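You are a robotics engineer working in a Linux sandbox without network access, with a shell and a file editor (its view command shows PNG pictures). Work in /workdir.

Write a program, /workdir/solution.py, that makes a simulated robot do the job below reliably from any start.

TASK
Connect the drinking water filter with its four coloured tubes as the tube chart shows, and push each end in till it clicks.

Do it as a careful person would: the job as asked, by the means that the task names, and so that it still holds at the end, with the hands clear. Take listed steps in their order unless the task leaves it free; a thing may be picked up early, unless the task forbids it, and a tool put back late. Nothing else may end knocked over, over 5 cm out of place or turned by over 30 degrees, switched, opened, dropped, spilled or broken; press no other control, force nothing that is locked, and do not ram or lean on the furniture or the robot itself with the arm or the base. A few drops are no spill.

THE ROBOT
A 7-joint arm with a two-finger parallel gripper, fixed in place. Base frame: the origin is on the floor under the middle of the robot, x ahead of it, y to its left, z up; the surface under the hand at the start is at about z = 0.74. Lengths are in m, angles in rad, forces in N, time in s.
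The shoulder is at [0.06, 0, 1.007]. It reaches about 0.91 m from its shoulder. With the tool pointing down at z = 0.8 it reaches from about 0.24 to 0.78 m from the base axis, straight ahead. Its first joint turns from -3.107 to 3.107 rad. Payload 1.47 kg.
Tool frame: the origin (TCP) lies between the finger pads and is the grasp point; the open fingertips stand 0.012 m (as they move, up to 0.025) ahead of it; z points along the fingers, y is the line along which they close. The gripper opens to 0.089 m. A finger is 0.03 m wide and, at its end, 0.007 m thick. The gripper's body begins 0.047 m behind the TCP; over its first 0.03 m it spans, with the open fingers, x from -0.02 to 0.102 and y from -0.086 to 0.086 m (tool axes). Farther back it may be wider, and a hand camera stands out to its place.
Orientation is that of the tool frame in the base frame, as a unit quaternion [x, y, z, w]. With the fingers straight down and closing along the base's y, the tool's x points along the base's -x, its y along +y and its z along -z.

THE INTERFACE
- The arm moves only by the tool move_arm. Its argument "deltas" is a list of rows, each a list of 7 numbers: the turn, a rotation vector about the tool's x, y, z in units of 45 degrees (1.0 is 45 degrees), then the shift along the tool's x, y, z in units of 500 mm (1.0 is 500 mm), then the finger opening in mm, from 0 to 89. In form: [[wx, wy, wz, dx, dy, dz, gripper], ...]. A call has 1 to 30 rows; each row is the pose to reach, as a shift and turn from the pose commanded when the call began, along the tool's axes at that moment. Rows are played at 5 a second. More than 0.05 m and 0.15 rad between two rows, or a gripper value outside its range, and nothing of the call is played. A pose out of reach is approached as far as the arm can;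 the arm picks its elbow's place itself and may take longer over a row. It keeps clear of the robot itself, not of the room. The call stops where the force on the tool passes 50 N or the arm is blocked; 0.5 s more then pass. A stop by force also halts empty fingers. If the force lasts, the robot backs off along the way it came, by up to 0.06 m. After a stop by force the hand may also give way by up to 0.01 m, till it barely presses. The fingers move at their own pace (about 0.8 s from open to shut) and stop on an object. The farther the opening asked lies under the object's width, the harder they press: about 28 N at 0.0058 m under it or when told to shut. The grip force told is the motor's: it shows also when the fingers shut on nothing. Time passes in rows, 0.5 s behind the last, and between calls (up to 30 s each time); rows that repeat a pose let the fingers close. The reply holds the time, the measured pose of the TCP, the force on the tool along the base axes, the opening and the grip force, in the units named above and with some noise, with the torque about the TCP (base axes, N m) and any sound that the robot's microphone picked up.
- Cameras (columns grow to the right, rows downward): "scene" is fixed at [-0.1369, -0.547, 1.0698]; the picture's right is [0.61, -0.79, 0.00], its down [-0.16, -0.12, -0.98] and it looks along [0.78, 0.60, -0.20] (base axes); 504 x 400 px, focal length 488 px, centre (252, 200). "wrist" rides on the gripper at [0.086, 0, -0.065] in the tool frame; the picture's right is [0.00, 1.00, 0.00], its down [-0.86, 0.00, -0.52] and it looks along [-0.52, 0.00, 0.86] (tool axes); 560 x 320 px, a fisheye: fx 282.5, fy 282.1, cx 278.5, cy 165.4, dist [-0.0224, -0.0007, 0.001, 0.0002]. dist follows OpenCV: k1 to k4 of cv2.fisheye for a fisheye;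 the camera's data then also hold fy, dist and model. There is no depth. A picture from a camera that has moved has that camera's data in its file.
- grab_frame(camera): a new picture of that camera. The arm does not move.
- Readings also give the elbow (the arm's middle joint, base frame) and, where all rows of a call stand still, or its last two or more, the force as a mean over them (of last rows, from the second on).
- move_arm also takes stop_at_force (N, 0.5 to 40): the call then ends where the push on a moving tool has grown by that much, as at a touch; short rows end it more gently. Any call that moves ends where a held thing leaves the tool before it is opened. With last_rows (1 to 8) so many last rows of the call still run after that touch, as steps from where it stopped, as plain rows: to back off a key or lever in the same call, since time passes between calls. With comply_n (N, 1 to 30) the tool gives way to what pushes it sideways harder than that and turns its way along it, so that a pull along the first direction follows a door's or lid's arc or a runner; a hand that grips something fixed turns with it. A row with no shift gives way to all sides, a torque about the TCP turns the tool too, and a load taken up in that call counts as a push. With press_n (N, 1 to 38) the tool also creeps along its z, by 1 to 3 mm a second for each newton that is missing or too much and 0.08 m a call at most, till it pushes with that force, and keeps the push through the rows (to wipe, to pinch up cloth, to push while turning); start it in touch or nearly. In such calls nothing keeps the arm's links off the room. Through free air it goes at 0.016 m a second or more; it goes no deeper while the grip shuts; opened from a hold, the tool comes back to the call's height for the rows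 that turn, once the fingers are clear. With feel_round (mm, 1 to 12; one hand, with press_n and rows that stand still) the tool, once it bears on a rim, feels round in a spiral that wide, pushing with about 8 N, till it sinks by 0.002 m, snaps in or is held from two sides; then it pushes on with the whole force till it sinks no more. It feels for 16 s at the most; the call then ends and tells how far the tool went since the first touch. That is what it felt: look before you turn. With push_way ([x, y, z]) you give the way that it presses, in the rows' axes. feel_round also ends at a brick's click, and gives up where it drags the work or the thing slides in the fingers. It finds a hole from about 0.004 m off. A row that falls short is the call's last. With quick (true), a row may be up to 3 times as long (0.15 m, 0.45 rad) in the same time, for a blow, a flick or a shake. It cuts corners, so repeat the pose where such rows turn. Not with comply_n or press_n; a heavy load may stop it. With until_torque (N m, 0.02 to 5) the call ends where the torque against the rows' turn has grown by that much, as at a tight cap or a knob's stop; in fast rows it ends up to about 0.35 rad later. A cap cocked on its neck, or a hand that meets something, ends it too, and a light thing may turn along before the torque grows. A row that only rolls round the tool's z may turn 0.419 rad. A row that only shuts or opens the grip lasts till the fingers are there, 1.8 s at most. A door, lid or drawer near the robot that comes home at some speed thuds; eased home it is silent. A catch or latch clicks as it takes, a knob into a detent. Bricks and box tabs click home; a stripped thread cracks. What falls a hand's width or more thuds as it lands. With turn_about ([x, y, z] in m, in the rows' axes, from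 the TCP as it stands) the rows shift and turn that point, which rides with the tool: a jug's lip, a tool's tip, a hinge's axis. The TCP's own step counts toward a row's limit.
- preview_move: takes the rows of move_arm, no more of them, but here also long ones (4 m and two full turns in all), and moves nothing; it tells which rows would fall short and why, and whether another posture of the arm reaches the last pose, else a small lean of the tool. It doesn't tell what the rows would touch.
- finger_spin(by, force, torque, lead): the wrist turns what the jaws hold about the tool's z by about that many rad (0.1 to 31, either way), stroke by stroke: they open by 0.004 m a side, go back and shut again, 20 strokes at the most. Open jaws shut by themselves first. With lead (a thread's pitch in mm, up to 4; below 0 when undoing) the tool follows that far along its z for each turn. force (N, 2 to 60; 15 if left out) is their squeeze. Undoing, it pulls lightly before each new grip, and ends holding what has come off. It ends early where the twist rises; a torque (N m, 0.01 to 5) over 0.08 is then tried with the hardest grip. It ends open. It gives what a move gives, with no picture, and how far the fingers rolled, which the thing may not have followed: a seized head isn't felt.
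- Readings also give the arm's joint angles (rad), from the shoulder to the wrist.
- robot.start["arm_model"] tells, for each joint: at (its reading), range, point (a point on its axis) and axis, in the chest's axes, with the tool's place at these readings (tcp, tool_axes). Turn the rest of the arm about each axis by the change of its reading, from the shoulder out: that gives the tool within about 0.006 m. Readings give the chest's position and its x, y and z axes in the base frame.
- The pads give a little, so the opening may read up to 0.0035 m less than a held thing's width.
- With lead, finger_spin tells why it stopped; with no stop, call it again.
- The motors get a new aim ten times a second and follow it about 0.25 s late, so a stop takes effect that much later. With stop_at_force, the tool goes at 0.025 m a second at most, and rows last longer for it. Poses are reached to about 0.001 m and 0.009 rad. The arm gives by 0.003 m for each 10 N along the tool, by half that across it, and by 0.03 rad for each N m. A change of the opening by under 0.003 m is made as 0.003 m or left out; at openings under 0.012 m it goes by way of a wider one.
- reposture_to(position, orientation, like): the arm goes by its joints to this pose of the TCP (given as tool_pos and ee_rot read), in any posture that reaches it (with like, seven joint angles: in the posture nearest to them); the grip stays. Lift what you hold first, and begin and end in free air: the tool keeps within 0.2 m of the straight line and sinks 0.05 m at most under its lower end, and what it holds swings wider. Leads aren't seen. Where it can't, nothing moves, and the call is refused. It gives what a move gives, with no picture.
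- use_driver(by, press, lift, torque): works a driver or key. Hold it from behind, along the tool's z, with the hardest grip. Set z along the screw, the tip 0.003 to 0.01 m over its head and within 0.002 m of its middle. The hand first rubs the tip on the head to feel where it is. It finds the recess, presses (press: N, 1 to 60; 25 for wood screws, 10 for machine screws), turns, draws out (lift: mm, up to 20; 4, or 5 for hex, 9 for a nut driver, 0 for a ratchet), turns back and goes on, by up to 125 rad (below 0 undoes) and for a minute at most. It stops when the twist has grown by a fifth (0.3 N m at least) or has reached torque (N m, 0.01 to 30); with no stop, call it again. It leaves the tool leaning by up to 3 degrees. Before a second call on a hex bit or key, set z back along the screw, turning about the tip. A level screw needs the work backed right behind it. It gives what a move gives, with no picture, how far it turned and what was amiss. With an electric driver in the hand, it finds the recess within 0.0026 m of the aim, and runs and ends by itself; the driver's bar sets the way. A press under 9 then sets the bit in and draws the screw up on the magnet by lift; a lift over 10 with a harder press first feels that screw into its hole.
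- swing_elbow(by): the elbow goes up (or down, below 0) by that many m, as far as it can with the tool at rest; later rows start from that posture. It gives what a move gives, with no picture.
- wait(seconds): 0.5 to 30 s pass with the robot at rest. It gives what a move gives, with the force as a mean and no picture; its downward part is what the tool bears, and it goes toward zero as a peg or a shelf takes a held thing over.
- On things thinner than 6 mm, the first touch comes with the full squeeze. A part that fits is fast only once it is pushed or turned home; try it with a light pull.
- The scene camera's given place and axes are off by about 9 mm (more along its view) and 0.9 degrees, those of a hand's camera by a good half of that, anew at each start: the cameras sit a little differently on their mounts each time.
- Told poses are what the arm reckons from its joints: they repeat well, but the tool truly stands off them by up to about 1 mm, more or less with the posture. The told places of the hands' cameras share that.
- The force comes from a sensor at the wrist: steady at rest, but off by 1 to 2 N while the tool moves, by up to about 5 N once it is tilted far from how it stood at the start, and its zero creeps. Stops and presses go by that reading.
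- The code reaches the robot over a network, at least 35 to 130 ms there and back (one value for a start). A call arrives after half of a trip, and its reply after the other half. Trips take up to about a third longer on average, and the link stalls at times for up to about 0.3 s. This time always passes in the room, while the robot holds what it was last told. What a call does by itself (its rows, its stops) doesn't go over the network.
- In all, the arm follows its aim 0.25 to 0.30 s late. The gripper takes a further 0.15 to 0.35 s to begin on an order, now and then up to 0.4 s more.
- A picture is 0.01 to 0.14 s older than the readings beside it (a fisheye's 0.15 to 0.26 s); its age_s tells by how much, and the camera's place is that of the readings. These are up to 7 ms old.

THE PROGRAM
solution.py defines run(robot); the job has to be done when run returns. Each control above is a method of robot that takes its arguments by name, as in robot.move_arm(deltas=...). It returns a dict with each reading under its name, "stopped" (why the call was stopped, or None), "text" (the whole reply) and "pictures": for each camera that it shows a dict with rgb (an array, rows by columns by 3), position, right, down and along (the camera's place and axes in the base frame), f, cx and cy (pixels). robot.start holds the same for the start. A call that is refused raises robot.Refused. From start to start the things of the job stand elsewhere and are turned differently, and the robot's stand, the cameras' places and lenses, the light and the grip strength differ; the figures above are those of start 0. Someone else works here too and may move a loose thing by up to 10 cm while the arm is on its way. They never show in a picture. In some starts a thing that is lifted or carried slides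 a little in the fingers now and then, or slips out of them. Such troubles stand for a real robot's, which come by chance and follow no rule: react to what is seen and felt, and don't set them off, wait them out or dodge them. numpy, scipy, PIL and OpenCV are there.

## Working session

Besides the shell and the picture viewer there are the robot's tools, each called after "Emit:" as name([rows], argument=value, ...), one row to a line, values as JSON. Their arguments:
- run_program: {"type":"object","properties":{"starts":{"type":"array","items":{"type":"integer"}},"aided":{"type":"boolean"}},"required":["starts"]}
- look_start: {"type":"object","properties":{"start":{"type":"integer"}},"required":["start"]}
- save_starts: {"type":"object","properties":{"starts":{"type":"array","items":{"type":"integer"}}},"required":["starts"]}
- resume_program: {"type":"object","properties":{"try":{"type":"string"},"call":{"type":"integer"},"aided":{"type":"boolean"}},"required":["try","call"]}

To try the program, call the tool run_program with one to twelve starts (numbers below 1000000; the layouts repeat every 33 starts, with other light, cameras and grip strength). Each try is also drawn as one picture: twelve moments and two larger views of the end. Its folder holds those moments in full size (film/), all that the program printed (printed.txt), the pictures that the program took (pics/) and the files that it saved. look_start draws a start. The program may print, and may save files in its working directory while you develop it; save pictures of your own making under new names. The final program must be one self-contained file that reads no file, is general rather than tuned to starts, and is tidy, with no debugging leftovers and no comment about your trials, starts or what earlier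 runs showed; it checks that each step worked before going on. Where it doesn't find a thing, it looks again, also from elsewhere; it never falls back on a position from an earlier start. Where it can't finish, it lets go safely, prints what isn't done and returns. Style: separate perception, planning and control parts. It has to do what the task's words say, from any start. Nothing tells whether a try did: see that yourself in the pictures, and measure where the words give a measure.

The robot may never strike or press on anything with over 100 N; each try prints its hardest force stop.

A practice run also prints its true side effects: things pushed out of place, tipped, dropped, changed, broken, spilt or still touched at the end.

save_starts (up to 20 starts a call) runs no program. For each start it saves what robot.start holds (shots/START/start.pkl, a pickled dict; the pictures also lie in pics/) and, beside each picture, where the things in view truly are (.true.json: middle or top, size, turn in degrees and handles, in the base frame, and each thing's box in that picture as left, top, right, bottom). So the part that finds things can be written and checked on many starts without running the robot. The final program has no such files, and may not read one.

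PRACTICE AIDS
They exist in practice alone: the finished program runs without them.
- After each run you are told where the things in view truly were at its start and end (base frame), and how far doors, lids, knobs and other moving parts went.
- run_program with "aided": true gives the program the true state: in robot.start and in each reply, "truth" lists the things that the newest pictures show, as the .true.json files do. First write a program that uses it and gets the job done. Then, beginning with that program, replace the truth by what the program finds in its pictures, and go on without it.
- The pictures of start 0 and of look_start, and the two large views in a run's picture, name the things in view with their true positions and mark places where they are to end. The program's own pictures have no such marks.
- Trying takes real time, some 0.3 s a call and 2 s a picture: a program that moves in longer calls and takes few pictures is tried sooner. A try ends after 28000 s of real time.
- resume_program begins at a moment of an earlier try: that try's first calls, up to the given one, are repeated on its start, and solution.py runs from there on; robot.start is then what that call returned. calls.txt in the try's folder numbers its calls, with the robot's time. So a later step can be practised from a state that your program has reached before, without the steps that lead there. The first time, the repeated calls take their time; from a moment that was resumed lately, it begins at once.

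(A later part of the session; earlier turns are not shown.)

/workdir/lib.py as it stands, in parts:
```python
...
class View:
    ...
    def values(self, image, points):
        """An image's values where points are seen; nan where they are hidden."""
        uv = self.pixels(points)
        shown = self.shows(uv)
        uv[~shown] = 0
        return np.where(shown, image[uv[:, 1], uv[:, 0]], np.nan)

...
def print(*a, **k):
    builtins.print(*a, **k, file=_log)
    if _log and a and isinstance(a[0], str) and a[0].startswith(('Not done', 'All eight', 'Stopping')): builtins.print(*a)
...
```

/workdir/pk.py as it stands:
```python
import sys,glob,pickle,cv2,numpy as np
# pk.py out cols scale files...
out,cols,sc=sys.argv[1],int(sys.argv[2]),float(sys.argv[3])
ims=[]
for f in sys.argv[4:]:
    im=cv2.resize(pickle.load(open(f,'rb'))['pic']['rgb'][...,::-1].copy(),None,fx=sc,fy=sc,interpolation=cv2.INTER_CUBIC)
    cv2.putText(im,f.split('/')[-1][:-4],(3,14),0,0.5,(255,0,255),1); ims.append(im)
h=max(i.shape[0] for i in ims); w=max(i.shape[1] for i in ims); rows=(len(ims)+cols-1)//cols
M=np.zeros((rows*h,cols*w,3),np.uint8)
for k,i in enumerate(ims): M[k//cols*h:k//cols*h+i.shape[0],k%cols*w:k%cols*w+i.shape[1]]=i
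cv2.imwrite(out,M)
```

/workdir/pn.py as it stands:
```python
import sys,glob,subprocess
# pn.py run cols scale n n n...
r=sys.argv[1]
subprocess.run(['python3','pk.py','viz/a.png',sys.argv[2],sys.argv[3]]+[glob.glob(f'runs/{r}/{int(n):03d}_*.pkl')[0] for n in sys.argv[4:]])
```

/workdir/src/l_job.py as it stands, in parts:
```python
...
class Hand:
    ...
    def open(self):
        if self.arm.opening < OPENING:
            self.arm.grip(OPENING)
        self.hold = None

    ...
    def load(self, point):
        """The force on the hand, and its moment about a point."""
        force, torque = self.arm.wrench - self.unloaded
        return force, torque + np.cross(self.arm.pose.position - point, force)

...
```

View /workdir/viz/a.png

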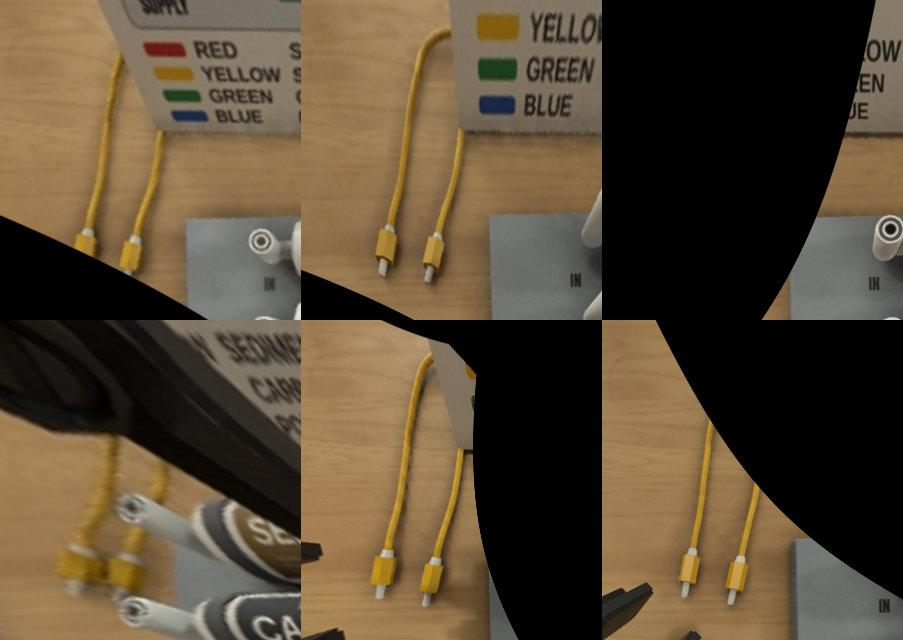

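View /workdir/runs/020_start0/film.png

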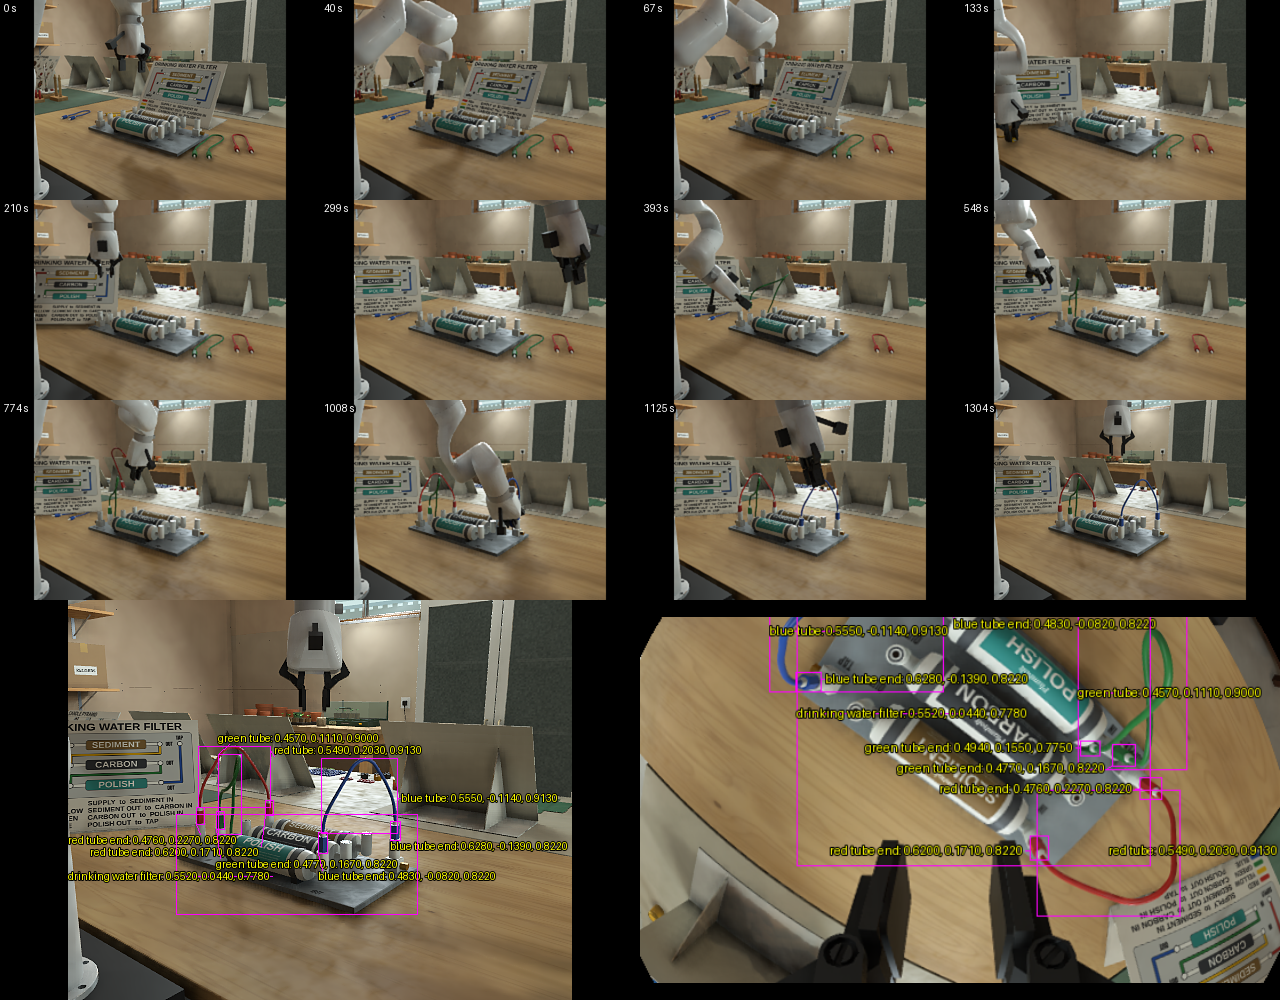

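```bash
cd /workdir && ls runs/020_start0 | grep -v pkl; python3 - <<'E'
import glob,pickle,json
for r in ('017','020'):
    last=None
    for f in sorted(glob.glob(f'runs/{r}_start0/*.pkl'))[:30]:
        T=pickle.load(open(f,'rb'))['truth']
        c=[(t['centre'],t['yaw'],t['tilt']) for t in T if 'chart' in t['name']]
        if c and c!=last: print(r,f[-28:],c); last=c
# chart vs tubes in all layouts
import numpy as np,os
for n in range(33):
    T={}
    for f in glob.glob(f'shots/{n}/pics/*.true.json'):
        for t in json.load(open(f))['things']: T[(t['name'],tuple(t['centre']))]=t
    for f in sorted(glob.glob(f'runs/*_start{n}/00[1-6]*.pkl'))[-6:]:
        try:
            for t in pickle.load(open(f,'rb'))['truth'] or []: T[(t['name'],tuple(t['centre']))]=t
        except Exception: pass
    ch=[t for t in T.values() if 'chart' in t['name']]
    if not ch: print(n,'no chart'); continue
    c=np.array(ch[0]['centre'][:2]); a=np.radians(ch[0]['yaw']+90); R=np.array([[np.cos(a),-np.sin(a)],[np.sin(a),np.cos(a)]]); out=[]
    for col,L in (('yellow',.38),('green',.38),('red',.28),('blue',.28)):
        for e in [t for t in T.values() if t['name']==col+' tube end']:
            b=np.radians(e['yaw']-90); P=(np.array(e['centre'][:2])-np.linspace(0,L/2+0.02,30)[:,None]*[np.cos(b),np.sin(b)]-c)@R
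            d=np.hypot(np.maximum(np.abs(P[:,1])-0.21,0),np.maximum(np.abs(P[:,0])-0.0965,0)).min()
            if d<0.03: out.append((col,round(d,3),P[-1].round(3).tolist()))
    if out: print(n,out)
E
```

```text
calls.txt
film
film.png
log.txt
pics
printed.txt
solution.py
state01.pk
state02.pk
state03.pk
state04.pk
state05.pk
state06.pk
state07.pk
state08.pk
state09.pk
state10.pk
state11.pk
state12.pk
state13.pk
state14.pk
state15.pk
state16.pk
017 art0/001_overviews_wrist.pkl [([0.843, 0.081, 0.873], -91.0, 0)]
017 _start0/011_locate_wrist.pkl [([0.24, 0.446, 0.791], 90.0, 109)]
020 art0/001_overviews_wrist.pkl [([0.843, 0.081, 0.873], -91.0, 0)]
020 art0/010_overviews_wrist.pkl [([0.831, 0.142, 0.873], -92.0, 0)]
020 _start0/014_locate_wrist.pkl [([0.488, 0.415, 0.887], -42.0, 0)]
020 _start0/018_locate_wrist.pkl [([0.488, 0.415, 0.887], -44.0, 0)]
020 _start0/021_locate_wrist.pkl [([0.474, 0.416, 0.887], -51.0, 1)]
020 _start0/028_locate_wrist.pkl [([0.53, 0.63, 0.877], -35.0, 3)]
020 _start0/029_locate_wrist.pkl [([0.537, 0.635, 0.877], -36.0, 2)]
0 [('yellow', np.float64(0.0), [-0.026, 0.19])]
5 [('green', np.float64(0.027), [-0.108, -0.234])]
6 [('yellow', np.float64(0.022), [-0.119, 0.212])]
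17 no chart
18 no chart
19 no chart
21 no chart
22 [('yellow', np.float64(0.0), [-0.039, 0.13]), ('yellow', np.float64(0.0), [-0.063, 0.094])]
23 no chart
24 no chart
25 no chart
28 no chart
29 no chart
31 no chart
32 no chart
```

```bash
cd /workdir && python3 lg.py 020_start16 0 760 n | grep -v touch | cut -c1-150 | head -50; python3 hang.py 020
```

```text
  20 p6cal 28 0.4 0.7 [2.6 2.8 -6.8 -0.9 -7.8 11.1] [0.5925 -0.0536 0.8155 -0.0038]
  30 p8 END found2 yellow m0.87 [0.3659 0.1494 0.7463] e [-0.7 -1.2 -0.6] tilt 90
  30 p8 END found2 yellow m0.84 [0.3621 0.1053 0.7448] e [-0.6 -1.2 -1.9] tilt 90
  30 p8 plan 4.4 1.6 lean 45 [176. 45. 0.] 1
  48 p9 drag 6
  68 p10 areas [382. 0.]
  68 p10 first CARBON IN 165 1
 109 p12 PLUGGED yellow CARBON IN 1 0.001
 115 p14 END found2 yellow m0.80 [0.6763 0.1706 0.7535] e [-0.2 -1.8 0.1] tilt 34
 115 p14 second SEDIMENT OUT 1.2 0.2 lean 32 [46. -2. -10.] round -125 to -158
 122 p15The yellow tube: the end is not where it was.
 150 p20 END found2 yellow m0.71 [0.6558 0.0862 0.766] e [2.5 -3.6 -2.2] tilt 30
 172 p22 END found3 yellow m0.72 [0.6524 0.0872 0.7674] e [-1. -2.4 -0.9] tilt 30
 172 p22 second SEDIMENT OUT 2.9 2.1 lean 52 [-58. -21. -0.] round -96 to -158
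 180 p23The yellow tube: the end is not where it was.
 196 p26 END found2 yellow m0.77 [0.6523 0.0882 0.7666] e [-1.1 -1.5 -1.8] tilt 30
 196 p26 second SEDIMENT OUT 3.9 3.1 lean 25 [66. -46. -28.] round -97 to -112
 216 p27The yellow tube: the end is not where it was.
 234 p30 END found2 green m0.91 [0.3947 -0.177 0.7459] e [-0.4 0.3 -1.] tilt 90
 234 p30 END found2 green m0.90 [0.4136 -0.2164 0.7471] e [-0.5 -0.1 0.1] tilt 90
 234 p30 plan 5.0 2.3 lean 53 [-155. 37. -0.] -1
 251 p31The green tube: something is in the fingers' way.
 265 p34 END found2 green m0.87 [0.4131 -0.2161 0.7466] e [-1. 0.2 -0.2] tilt 90
 265 p34 END found2 green m0.86 [0.3942 -0.1774 0.7472] e [-0.9 -0.1 0.1] tilt 90
 265 p34 plan 8.1 5.3 lean 53 [-155. 37. -0.] -1
 276 p35 drag 0
 290 p36 areas [61. 552.]
 290 p36 first POLISH IN 82 -1
 337 p38 PLUGGED green POLISH IN 1 0.0015000000000000005
 348 p40 END found2 green m0.81 [0.452 0.0543 0.7501] e [0.1 -2.1 0.2] tilt 55
 348 p40 second CARBON OUT 4.2 3.2 lean 52 [-156. 2. 8.] round 94 to -105
 t=355.0 [0.4557 0.0623 0.8565] [-156 2 8] q [-0.2 -0.1 0.4 2.4 -0.2 0.8 3.1] el 1.30 OOR row 1 (row 1: joint 7 at its end (1 is at the shoulder); sho
 363 p41The green tube: the end is not where it was.
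 382 p44 END found2 green m0.87 [0.4642 0.0518 0.7504] e [-0.5 -0.5 -0.3] tilt 51
 382 p44 second CARBON OUT 6.9 5.9 lean 52 [-153. -1. 16.] round 92 to -105
 397 p45The green tube: the end is not where it was.
 414 p48 END found2 red m0.90 [0.3691 -0.3941 0.7473] e [-1.6 0.2 0.4] tilt 90
 414 p48 END found2 red m0.76 [0.3662 -0.3505 0.746] e [-0.4 -0.2 -0.8] tilt 90
 414 p48 plan 22.0 1.2 lean 39 [-177. 51. -0.] 1
 414 p48 move [((0.9), 65, ([-177., 25., -0.]), ([0.392, -0.393, 0.771])), None]
 424 p49 drag 0
 460 p51 END found2 red m0.91 [0.3951 -0.1701 0.7468] e [-1.5 -1.3 -0.] tilt 90
 460 p51 END found2 red m0.91 [0.3242 -0.1546 0.7473] e [-0.3 0. 0.3] tilt 90
 460 p51 plan 21.5 1.0 lean 39 [73. 51. 0.] -1
 460 p51 move [((0.9), 65, ([73., 25., 0.]), ([0.388, -0.192, 0.77])), None]
 469 p52 drag 0
 507 p54 END found2 red m0.88 [0.3724 -0.1053 0.7474] e [-0.7 -0.9 -0.6] tilt 90
 507 p54 END found2 red m0.78 [0.4476 -0.0932 0.7465] e [-1.6 -1. -1.6] tilt 89
 507 p54 plan 21.7 1.0 lean 39 [-88. 51. -0.] -1
 517 p55 drag 0
```

```bash
cd /workdir && python3 lg.py 020_start16 107 123 | cut -c1-170; python3 pn.py 020_start16 3 0.8 12 13 14 15 22 23 39 40 41
```

```text
 t=108.7 [0.511 0.0987 0.9018] [161 -45 0] err [-1.2 -0.2 -0.5] F [-0.2, 0.1, 0.0] w 0.0308 q [0.6 -0.1 -0.3 2.6 -1.5 0.4 -1.2] el 1.30
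 pic 12 confirm
 plug yellow 0.86 1.0
 PLUGGED yellow CARBON IN 1 0.001
 END plug yellow m0.00 [0.5918 0.0724 0.8155] az+90 -90 tilt 0.0 err [-1.2 -0.6 -1.1] true yaw -109.0 tilt 0
 STATE 2 call None
 t=110.5 [0.5778 0.1919 0.8786] [165 -39 0] err [-1.2 0.3 0.1] F [-0.3, 0.1, -0.2] w 0.0308 q [0.6 0.2 -0.2 2.2 -1.2 0.4 -1.4] el 1.28
 pic 13 locate
 t=115.0 [0.6217 0.2498 0.8784] [120 -39 0] err [-1.7 0.3 -0.1] F [-0.1, -0.3, 0.2] w 0.0308 q [0.9 0.7 -0.4 1.5 -0.5 1.1 -1.2] el 1.21
 pic 14 locate
 END found2 yellow m0.80 [0.6763 0.1706 0.7535] az+90 119 tilt 31.8 err [-0.2 -1.8 0.1] true yaw -87.0 tilt 34
 second SEDIMENT OUT 1.2 0.2 lean 32 [46. -2. -10.] round -125 to -158
 t=122.0 [0.6659 0.1786 0.8233] [46 -2 -10] err [-1.3 0.6 -0.3] F [0.0, 0.1, 0.2] w 0.0308 q [0.7 0.7 -0.5 1.5 0.2 0.9 -0.6] el 1.20
 pic 15 take
 END take yellow m0.53 [0.6751 0.1716 0.7537] az+90 124 tilt 31.2 err [-54.2 6. 2.3] true yaw -38.0 tilt 45
The yellow tube: the end is not where it was.
```

View /workdir/viz/a.png

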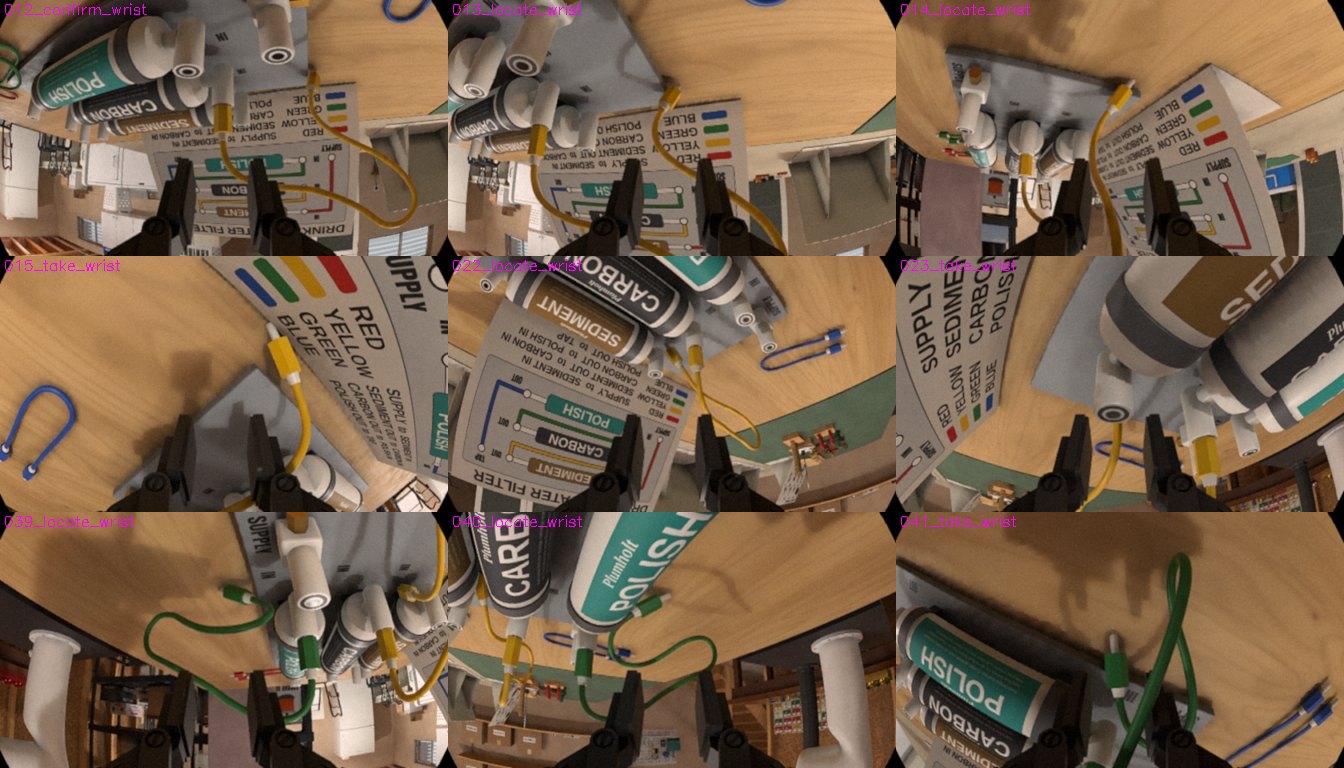

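```bash
cd /workdir && f() { python3 lg.py 020_start$1 $2 $3 n | grep -v "touch\|drag 0" | cut -c1-140; }; echo 22; f 22 0 330 | head -24; echo 15; f 15 180 480 | head -22; echo 27; f 27 0 330 | head -22
```

```text
22
  20 p6cal 28 0.18 0.27 [1.6 0.2 -7.5 11.6 3.6 -6.2] [0.6096 -0.0534 0.8164 -0.0418]
  33 p8 END found2 yellow m0.85 [0.6954 0.2468 0.7467] e [-0.3 -0.3 -0.2] tilt 90
  33 p8 END found2 yellow m0.85 [0.6694 0.2115 0.7453] e [-0.2 -0.7 -1.5] tilt 90
  33 p8 move [((1.3), 105, ([144., -15., 0.]), ([0.7 , 0.243, 0.77])), None]
  49 p9 drag 8
  97 p11 END found2 yellow m0.82 [0.3752 -0.1287 0.7476] e [0.5 0.7 0.6] tilt 90
  97 p11 plan 4.3 1.2 lean 39 [-82. 51. -0.] 1
 119 p13 areas [184. 0.]
 119 p13 first CARBON IN 165 1
 167 p15 PLUGGED yellow CARBON IN 1 0.001
 174 p17 END found2 yellow m0.85 [0.6613 0.176 0.7519] e [0.3 -0.1 0.3] tilt 51
 174 p17 second SEDIMENT OUT 2.0 0.8 lean 45 [76. 6. 0.] round -141 to -158
 179 p18The yellow tube: the end is not where it was.
 197 p21 END found2 yellow m0.89 [0.6593 0.1367 0.7664] e [0.8 0.1 0.2] tilt 46
 197 p21 second SEDIMENT OUT 2.1 1.0 lean 45 [60. 1. 7.] round -131 to -158
 206 p22The yellow tube: the end is not where it was.
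 226 p25 END found2 yellow m0.77 [0.6383 0.0744 0.7711] e [0.5 4.2 2.3] tilt 17
 226 p25The yellow tube: its free end cannot be reached.
 242 p28 END found2 green m0.90 [0.4415 -0.2587 0.7473] e [0.9 -0.3 0.4] tilt 90
 242 p28 END found2 green m0.90 [0.446 -0.2149 0.7457] e [1.3 0.4 -0.7] tilt 89
 242 p28 plan 5.5 1.8 lean 39 [-187. 51. 0.] 1
 284 p30 areas [0. 0.]
 284 p30 first POLISH IN -75 1
 326 p32 PLUGGED green POLISH IN 1 0.0005
15
 212 p20 PLUGGED yellow SEDIMENT OUT 1 0.0005
 217 p22 END found2 green m0.91 [0.5576 -0.2731 0.7467] e [-0.2 1.3 -0.9] tilt 88
 217 p22 END found2 green m0.88 [0.5449 -0.2313 0.7472] e [0.1 1.3 0.3] tilt 90
 217 p22 plan 12.0 8.6 lean 53 [-163. 37. -0.] -1
 217 p22 move [((6.5), 65, ([-163., 25., -0.]), ([0.567, -0.225, 0.771])), ((0.7), 90, ([-168., 0., -0.]), ([0.66 , -0.247, 0.767]))]
 228 p22 drag 6
 287 p27 END found2 green m0.73 [0.3691 0.1312 0.754] e [2.3 -0.7 3.7] tilt 95
 296 p29 END found3 green m0.75 [0.3811 0.1295 0.7505] e [-1.1 -0.9 0.9] tilt 94
 296 p29 plan 4.8 1.0 lean 39 [90. 51. 0.] -1
 315 p30The green tube: something is in the fingers' way.
 330 p33 END found2 green m0.75 [0.3802 0.1297 0.749] e [-3. -0.7 -0.5] tilt 95
 330 p33 END found2 green m0.73 [0.3667 0.1304 0.7498] e [0.2 0.2 0.4] tilt 94
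 330 p33 move [None, ((0.7), 90, ([72., -0., 0.]), ([0.371, -0.069, 0.767]))]
 386 p38 END found2 green m0.75 [0.3831 0.2207 0.748] e [-1.2 -0.7 1.] tilt 90
 386 p38 END found2 green m0.73 [0.3655 0.1944 0.7488] e [-0.3 -1. 0.7] tilt 90
 396 p40 END found4 green m0.75 [0.3833 0.2207 0.748] e [-1. -0.7 0.9] tilt 90
 396 p40 END found4 green m0.72 [0.3655 0.1945 0.7482] e [-0.3 -0.9 0.2] tilt 90
 396 p40 move [((1.5), 45, ([91., 45., 0.]), ([0.366, 0.164, 0.771])), None]
 409 p41The green tube: something is in the fingers' way.
 424 p44 END found2 green m0.71 [0.3902 0.2195 0.7502] e [-1.1 -0.9 0.6] tilt 94
 433 p46 END found4 green m0.72 [0.3902 0.2194 0.7501] e [-1.1 -0.9 0.5] tilt 94
 433 p46 END found3 green m0.73 [0.3741 0.1945 0.751] e [-0. 0.2 1.5] tilt 94
27
  20 p6cal 25 0.13 0.28 [1. 5.2 6. -7.4 8.9 -6.] [0.586 0.0436 0.8158 -0.0698]
  26 p8 END found2 yellow m0.86 [0.3732 0.2376 0.748] e [0.3 0.7 0.8] tilt 90
  26 p8 END found2 yellow m0.84 [0.3884 0.2782 0.748] e [0.5 0.4 0.8] tilt 90
  26 p8 plan 4.0 1.2 lean 45 [160. 45. 0.] 1
  48 p10 areas [452. 0.]
  48 p10 first CARBON IN 172 1
  88 p12 PLUGGED yellow CARBON IN 1 0.0005
  94 p14 END found2 yellow m0.86 [0.6528 0.2577 0.7552] e [-0.8 1. -0.4] tilt 11
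  94 p14 second SEDIMENT OUT 1.5 0.4 lean 32 [100. -26. -10.] round -135 to -128
  99 p15The yellow tube: the end is not where it was.
 119 p18 END found2 yellow m0.73 [0.6195 0.2757 0.767] e [-23.5 -2. 12.4] tilt 12
 126 p20 END found2 yellow m0.73 [0.6195 0.2757 0.767] e [-10.5 17. 11.4] tilt 8
 126 p20 second SEDIMENT OUT 1.3 0.1 lean 32 [107. -24. -3.] round -154 to -158
 131 p21The yellow tube: the end is not where it was.
 154 p25 END found2 yellow m0.81 [0.6251 0.3317 0.7687] e [-1.7 1.3 0.4] tilt 29
 154 p25 second SEDIMENT OUT 12.1 4.5 lean 25 [197. -13. 28.] round -107 to -75
 170 p26The yellow tube: the end is not where it was.
 188 p29 END found2 green m0.85 [0.4062 -0.114 0.7455] e [0.6 1.3 -1.1] tilt 90
 188 p29 END found2 green m0.79 [0.4091 -0.1579 0.7474] e [0.5 1.2 -0.6] tilt 89
 188 p29 plan 4.3 1.3 lean 39 [-179. 51. -0.] 1
 221 p31 areas [0. 367.]
 221 p31 first CARBON OUT 105 -1
```

```bash
cd /workdir && f() { python3 lg.py 020_start$1 $2 $3 n | grep -v "touch\|drag 0" | cut -c1-140; }; echo 30; f 30 560 780 | head -16; echo 11; f 11 380 700 | head -24; echo 0; f 0 430 500 | head -6
```

```text
30
 568 p46 areas [489. 211.]
 568 p46 first TAP -82 1
 610 p48 PLUGGED blue TAP 1 0.0005
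 616 p50 END found2 blue m0.71 [0.5955 -0.1319 0.7846] e [-1.3 -1. 0.5] tilt 24
 627 p52 END found2 blue m0.76 [0.5965 -0.1313 0.7845] e [-0.1 -0.3 0.3] tilt 24
 627 p52The blue tube: its free end cannot be reached.
 660 p55 END found2 blue m0.76 [0.5952 -0.1323 0.7846] e [-1.1 -1.2 0.3] tilt 24
 660 p55The blue tube: its free end cannot be reached.
 678 p58 END found2 blue m0.81 [0.5948 -0.1329 0.7849] e [-1.4 -1.8 0.5] tilt 24
 678 p58The blue tube: its free end cannot be reached.
 696 p62 inspect {'SEDIMENT OUT': (0.0), 'CARBON OUT': (1.1), 'TAP': (1.5)}
 712 p65 inspect {'CARBON IN': (1.6), 'POLISH IN': (1.5), 'SUPPLY': (0.9), 'SEDIMENT IN': (1.1)}
 726 p67 END found2 blue m0.81 [0.5946 -0.1331 0.7849] e [-1.8 -2. 0.6] tilt 24
 726 p67The blue tube: its free end cannot be reached.
 744 p70 END found2 blue m0.81 [0.5951 -0.1332 0.7847] e [-1.3 -2. 0.4] tilt 24
 744 p70The blue tube: its free end cannot be reached.
11
 392 p31 PLUGGED green CARBON OUT 1 0.002
 397 p33 END found2 red m0.75 [0.3892 -0.2564 0.7485] e [0.5 1.1 1.5] tilt 90
 397 p33 plan 4.1 1.1 lean 39 [-186. 51. 0.] 1
 408 p34The red tube: something is in the fingers' way.
 424 p37 END found2 red m0.74 [0.3898 -0.2419 0.7477] e [0.1 -0.9 0.5] tilt 90
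 436 p39 END found4 red m0.74 [0.3899 -0.2423 0.7473] e [0.2 -1.3 0.3] tilt 90
 436 p39 plan 7.7 3.1 lean 32 [-169. 58. -0.] -1
 456 p40The red tube: something is in the fingers' way.
 487 p46 END found3 red m0.77 [0.3896 -0.2572 0.7483] e [1. 0.4 1.2] tilt 90
 487 p46 END found3 red m0.75 [0.3901 -0.2419 0.7476] e [0.4 -0.8 0.7] tilt 90
 487 p46 move [None, ((0.7), 90, ([-178., -0., -0.]), ([0.52 , -0.266, 0.767]))]
 557 p51 END found3 red m0.77 [0.2871 -0.0891 0.7491] e [1.1 -0.4 -0.4] tilt 94
 557 p51 END found2 red m0.79 [0.3043 -0.0768 0.7492] e [-0.9 -0.2 -0.3] tilt 94
 557 p51 move [None, ((0.7), 90, ([-98., -0., -0.]), ([0.299, -0.225, 0.767]))]
 618 p56 END found3 red m0.78 [0.2922 -0.3518 0.7492] e [0.5 0.6 -0.3] tilt 94
 618 p56 END found2 red m0.77 [0.3085 -0.3384 0.7494] e [-0.8 -0.1 0.9] tilt 93
 618 p56 move [None, ((0.7), 90, ([-79., 0., -0.]), ([0.326, -0.192, 0.767]))]
 629 p56The red tube: something is in the fingers' way.
 647 p59 END found2 blue m0.90 [0.4586 0.293 0.7469] e [1. 0.4 -0.1] tilt 90
 647 p59 END found2 blue m0.90 [0.4631 0.2433 0.746] e [0.5 -0.2 -0.9] tilt 90
 647 p59 plan 3.2 1.9 lean 45 [185. 45. -0.] -1
 685 p61 areas [209. 552.]
 685 p61 first POLISH OUT -150 -1
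0
 432 p51 PLUGGED green POLISH IN 1 0.002
```

```bash
cd /workdir && cat > yaw.py <<'E'
import sys,glob,re,pickle,numpy as np
for r in sorted(glob.glob(f'runs/{sys.argv[1]}*')):
    t=open(r+'/log.txt').read(); out=[]
    for m in re.finditer(r'PLUGGED (\w+) [A-Z ]+ 1 [^\n]*\n END plug \w+ m0.00 \[(.*?)\][^\n]*true yaw (-?[\d.]+)[^\n]*\n(?:(?!PLUGGED|tube:).)*? second [^\n]*\[ *(-?\d+)[^\n]* round (-?\d+) to (-?\d+)(?:(?!PLUGGED|tube:).)*?pic (\d+) confirm',t,re.S):
        p=np.array(m[2].split(),float); ys=[]
        for k in range(-1,6):
            f=glob.glob(r+'/%03d_*.pkl'%(int(m[7])+k))
            if f: ys+=[e['yaw'] for e in pickle.load(open(f[0],'rb'))['truth'] if e['name']==m[1]+' tube end' and np.linalg.norm(e['centre']-p)<0.012]
        if ys: out.append('%s round %s hand %d plug %d'%(m[1][0],m[5],int(m[6])-int(m[4]),(ys[-1]-float(m[3])+180)%360-180))
    print(r[14:],' | '.join(out))
E
python3 yaw.py 020; python3 lg.py 020_start27 94 135 | grep -v "^ pic" | cut -c1-150; grep -a " follow" runs/020_start27/log.txt | sed 's/array//g' | cut -c1-120
```

```text
 t=98.8 [0.6344 0.283 0.819] [100 -27 -9] err [-1.4 -0.4 -0.3] F [0.8, 0.8, 0.1] w 0.0308 q [0.7 0.8 -0.1 1.4 -0.5 1.1 -0.9] el 1.18
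 END take yellow m0.58 [0.6571 0.2559 0.7584] az+90 107 tilt 15.6 err [-2.3 7.4 -0.4] true yaw -69.0 tilt 53
The yellow tube: the end is not where it was.
 t=103.5 [0.6128 0.3194 0.8987] [100 -27 -9] err [-0.6 -0.1 0.] F [0.8, 0.6, 0.4] w 0.0308 q [0.7 0.7 -0.1 1.3 -0.5 1.2 -0.9] el 1.20
 t=108.0 [0.5918 0.0375 1.0685] [140 9 0] err [0.8 0.1 0.3] F [0.1, 0.1, -0.4] w 0.0308 q [0. 0.3 -0. 1.3 0.1 1.6 -2.4] el 1.27
search 0.61 [0.585 0.044 0.816 -0.052]
 follow [(([0.585, 0.044, 0.816, -0.07]), 3), (([0.585, 0.044, 0.816, -0.07]), 3)]
 STATE 3 call None
 t=113.8 [0.6021 0.3384 0.8786] [120 -39 0] err [-0.9 -0.2 -0.2] F [1.0, 0.5, 0.3] w 0.0308 q [0.8 0.8 -0. 1.2 -0.7 1.4 -1.1] el 1.17
 t=118.7 [0.5546 0.2553 0.8789] [180 -39 0] err [-0.7 -0.8 0.1] F [0.4, 0.8, 0.0] w 0.0305 q [0.2 0.2 0.3 2.2 -1.3 0.4 -1.5] el 1.28
 END found2 yellow m0.73 [0.6195 0.2757 0.767] az+90 178 tilt 8.0 err [-23.5 -2. 12.4] true yaw 11.0 tilt 12
 t=122.7 [0.5662 0.3037 0.8718] [150 -38 0] err [-1.3 -0.3 -0.1] F [1.3, 0.3, 0.2] w 0.0308 q [0.4 0.4 0.3 1.9 -1.1 0.9 -1.2] el 1.25
 t=126.0 [0.6029 0.3347 0.9622] [105 -12 0] err [-0.2 -0.2 -0.5] F [0.6, 0.3, -0.1] w 0.0308 q [0.4 0.7 0.3 1.1 -0.4 1.5 -1.1] el 1.20
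 END found2 yellow m0.73 [0.6195 0.2757 0.767] az+90 178 tilt 8.0 err [-10.5 17. 11.4] true yaw -62.0 tilt 8
 second SEDIMENT OUT 1.3 0.1 lean 32 [107. -24. -3.] round -154 to -158
 t=131.4 [0.6072 0.2996 0.8329] [107 -24 -3] err [-1.2 -0.5 0.] F [0.7, 0.8, 0.2] w 0.0308 q [0.5 0.8 0.2 1.4 -0.6 1.2 -0.9] el 1.19
 END take yellow m0.48 [0.6201 0.2754 0.7674] az+90 169 tilt 7.7 err [-65. 20.6 10.8] true yaw -43.0 tilt 25
The yellow tube: the end is not where it was.
 follow [(([ 0.585,  0.044,  0.816, -0.07 ]), 3), (([ 0.585,  0.044,  0.816, -0.07 ]), 3)]
 follow [(([ 0.585,  0.044,  0.816, -0.07 ]), 0)]
 follow [(([ 0.585,  0.044,  0.816, -0.07 ]), 0), (([ 0.581,  0.185,  0.816, -0.011]), 4)]
 follow [(([ 0.581,  0.186,  0.816, -0.01 ]), 5)]
 follow [(([ 0.582,  0.185,  0.816, -0.011]), 3), (([ 0.582,  0.185,  0.816, -0.01 ]), 3)]
 follow [(([ 0.581,  0.185,  0.816, -0.01 ]), 3), (([ 0.581,  0.185,  0.816, -0.01 ]), 3)]
 follow [(([ 0.581,  0.185,  0.816, -0.01 ]), 3), (([ 0.581,  0.185,  0.816, -0.01 ]), 3)]
 follow [(([ 0.581,  0.186,  0.816, -0.01 ]), 1)]
 follow [(([ 0.581,  0.186,  0.816, -0.01 ]), 1), (([ 0.583,  0.186,  0.816, -0.   ]), 1)]
 follow [(([ 0.581,  0.186,  0.816, -0.01 ]), 1)]
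 follow [(([ 0.581,  0.186,  0.816, -0.01 ]), 1), (([ 0.582,  0.186,  0.816, -0.   ]), 1)]
 follow [(([ 0.582,  0.185,  0.816, -0.01 ]), 0), (([0.582, 0.188, 0.816, 0.   ]), 0)]
 follow [(([ 0.58 ,  0.186,  0.816, -0.01 ]), 1)]
 follow [(([ 0.582,  0.185,  0.816, -0.01 ]), 0), (([0.579, 0.185, 0.816, 0.   ]), 0)]
 follow [(([ 0.581,  0.185,  0.816, -0.01 ]), 1)]
 follow [(([ 0.582,  0.185,  0.816, -0.01 ]), 0), (([0.579, 0.185, 0.816, 0.   ]), 0)]
 follow [(([ 0.581,  0.186,  0.816, -0.01 ]), 1)]
 follow [(([ 0.582,  0.185,  0.816, -0.01 ]), 0), (([0.579, 0.185, 0.816, 0.   ]), 0)]Traceback (most recent call last):
  File "/workdir/yaw.py", line 5, in <module>
    p=np.array(m[2].split(),float); ys=[]
ValueError: could not convert string to float: ']'
```

```bash
cd /workdir && sed -i 's/m0.00 \\\[(.\*?)\\\]/m0.00 \\[([^\\]]*)\\]/' yaw.py && python3 yaw.py 020; python3 - <<'E'
import glob,pickle
last=None
for f in sorted(glob.glob('runs/020_start27/*.pkl')):
    T=pickle.load(open(f,'rb'))['truth']
    c=[(t['centre'],t['yaw']) for t in T if 'filter' in t['name']]
    if c and c!=last: print(f[-28:],c); last=c
E
python3 lg.py 020_start27 215 330 n | grep -v touch | cut -c1-140
```

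```text
0 r round -0 hand -1 plug 0 | b round -15 hand -4 plug 0
10 y round -125 hand -67 plug -1 | g round 56 hand -1 plug 1 | r round -95 hand -25 plug -1 | b round 30 hand -17 plug 0
11 y round -120 hand -78 plug -1 | g round 88 hand 6 plug 1 | b round 31 hand -7 plug 0
13 y round -118 hand -55 plug 0 | g round 81 hand 45 plug 1 | r round -73 hand -11 plug -1 | b round 27 hand -12 plug 1
15 y round -138 hand -235 plug -2 | r round -93 hand -11 plug -1 | b round 28 hand -25 plug 0
16 b round -16 hand -4 plug 0
20 y round -130 hand -232 plug -2 | r round -77 hand -5 plug -1 | b round 24 hand -36 plug 2
22 g round 89 hand 64 plug 0 | r round -45 hand -30 plug 0 | b round 36 hand -24 plug 0
27 r round 118 hand 49 plug 1 | b round 11 hand -1 plug 1
30 y round -140 hand -234 plug -1 | g round 103 hand 56 plug 2 | r round -79 hand -17 plug -1
6 g round 78 hand 47 plug 1 | r round -82 hand -55 plug -1 | b round -23 hand 18 plug -1
9 y round -174 hand -257 plug 0 | g round 74 hand 10 plug 1 | r round -60 hand 4 plug -1 | b round 27 hand -22 plug 1
rt27/001_overviews_wrist.pkl [([0.586, 0.043, 0.778], -94.0)]
rt27/022_overviews_wrist.pkl [([0.582, 0.185, 0.778], -91.0)]
 221 p31 areas [0. 367.]
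 221 p31 first CARBON OUT 105 -1
 267 p33 PLUGGED green CARBON OUT 1 0.0005
 278 p35 END found2 green m0.72 [0.489 -0.0483 0.7478] e [0.7 0.3 0.6] tilt 83
 286 p37 END found3 green m0.80 [0.4885 -0.0484 0.7477] e [0.1 0.3 0.5] tilt 83
 286 p37The green tube: its free end cannot be reached.
 302 p40 END found2 green m0.83 [0.4887 -0.0479 0.7474] e [0.4 0.8 0.2] tilt 83
 302 p40The green tube: its free end cannot be reached.
 321 p43 END found2 green m0.82 [0.4886 -0.0479 0.7472] e [0.3 0.8 0.1] tilt 83
 321 p43The green tube: its free end cannot be reached.
```

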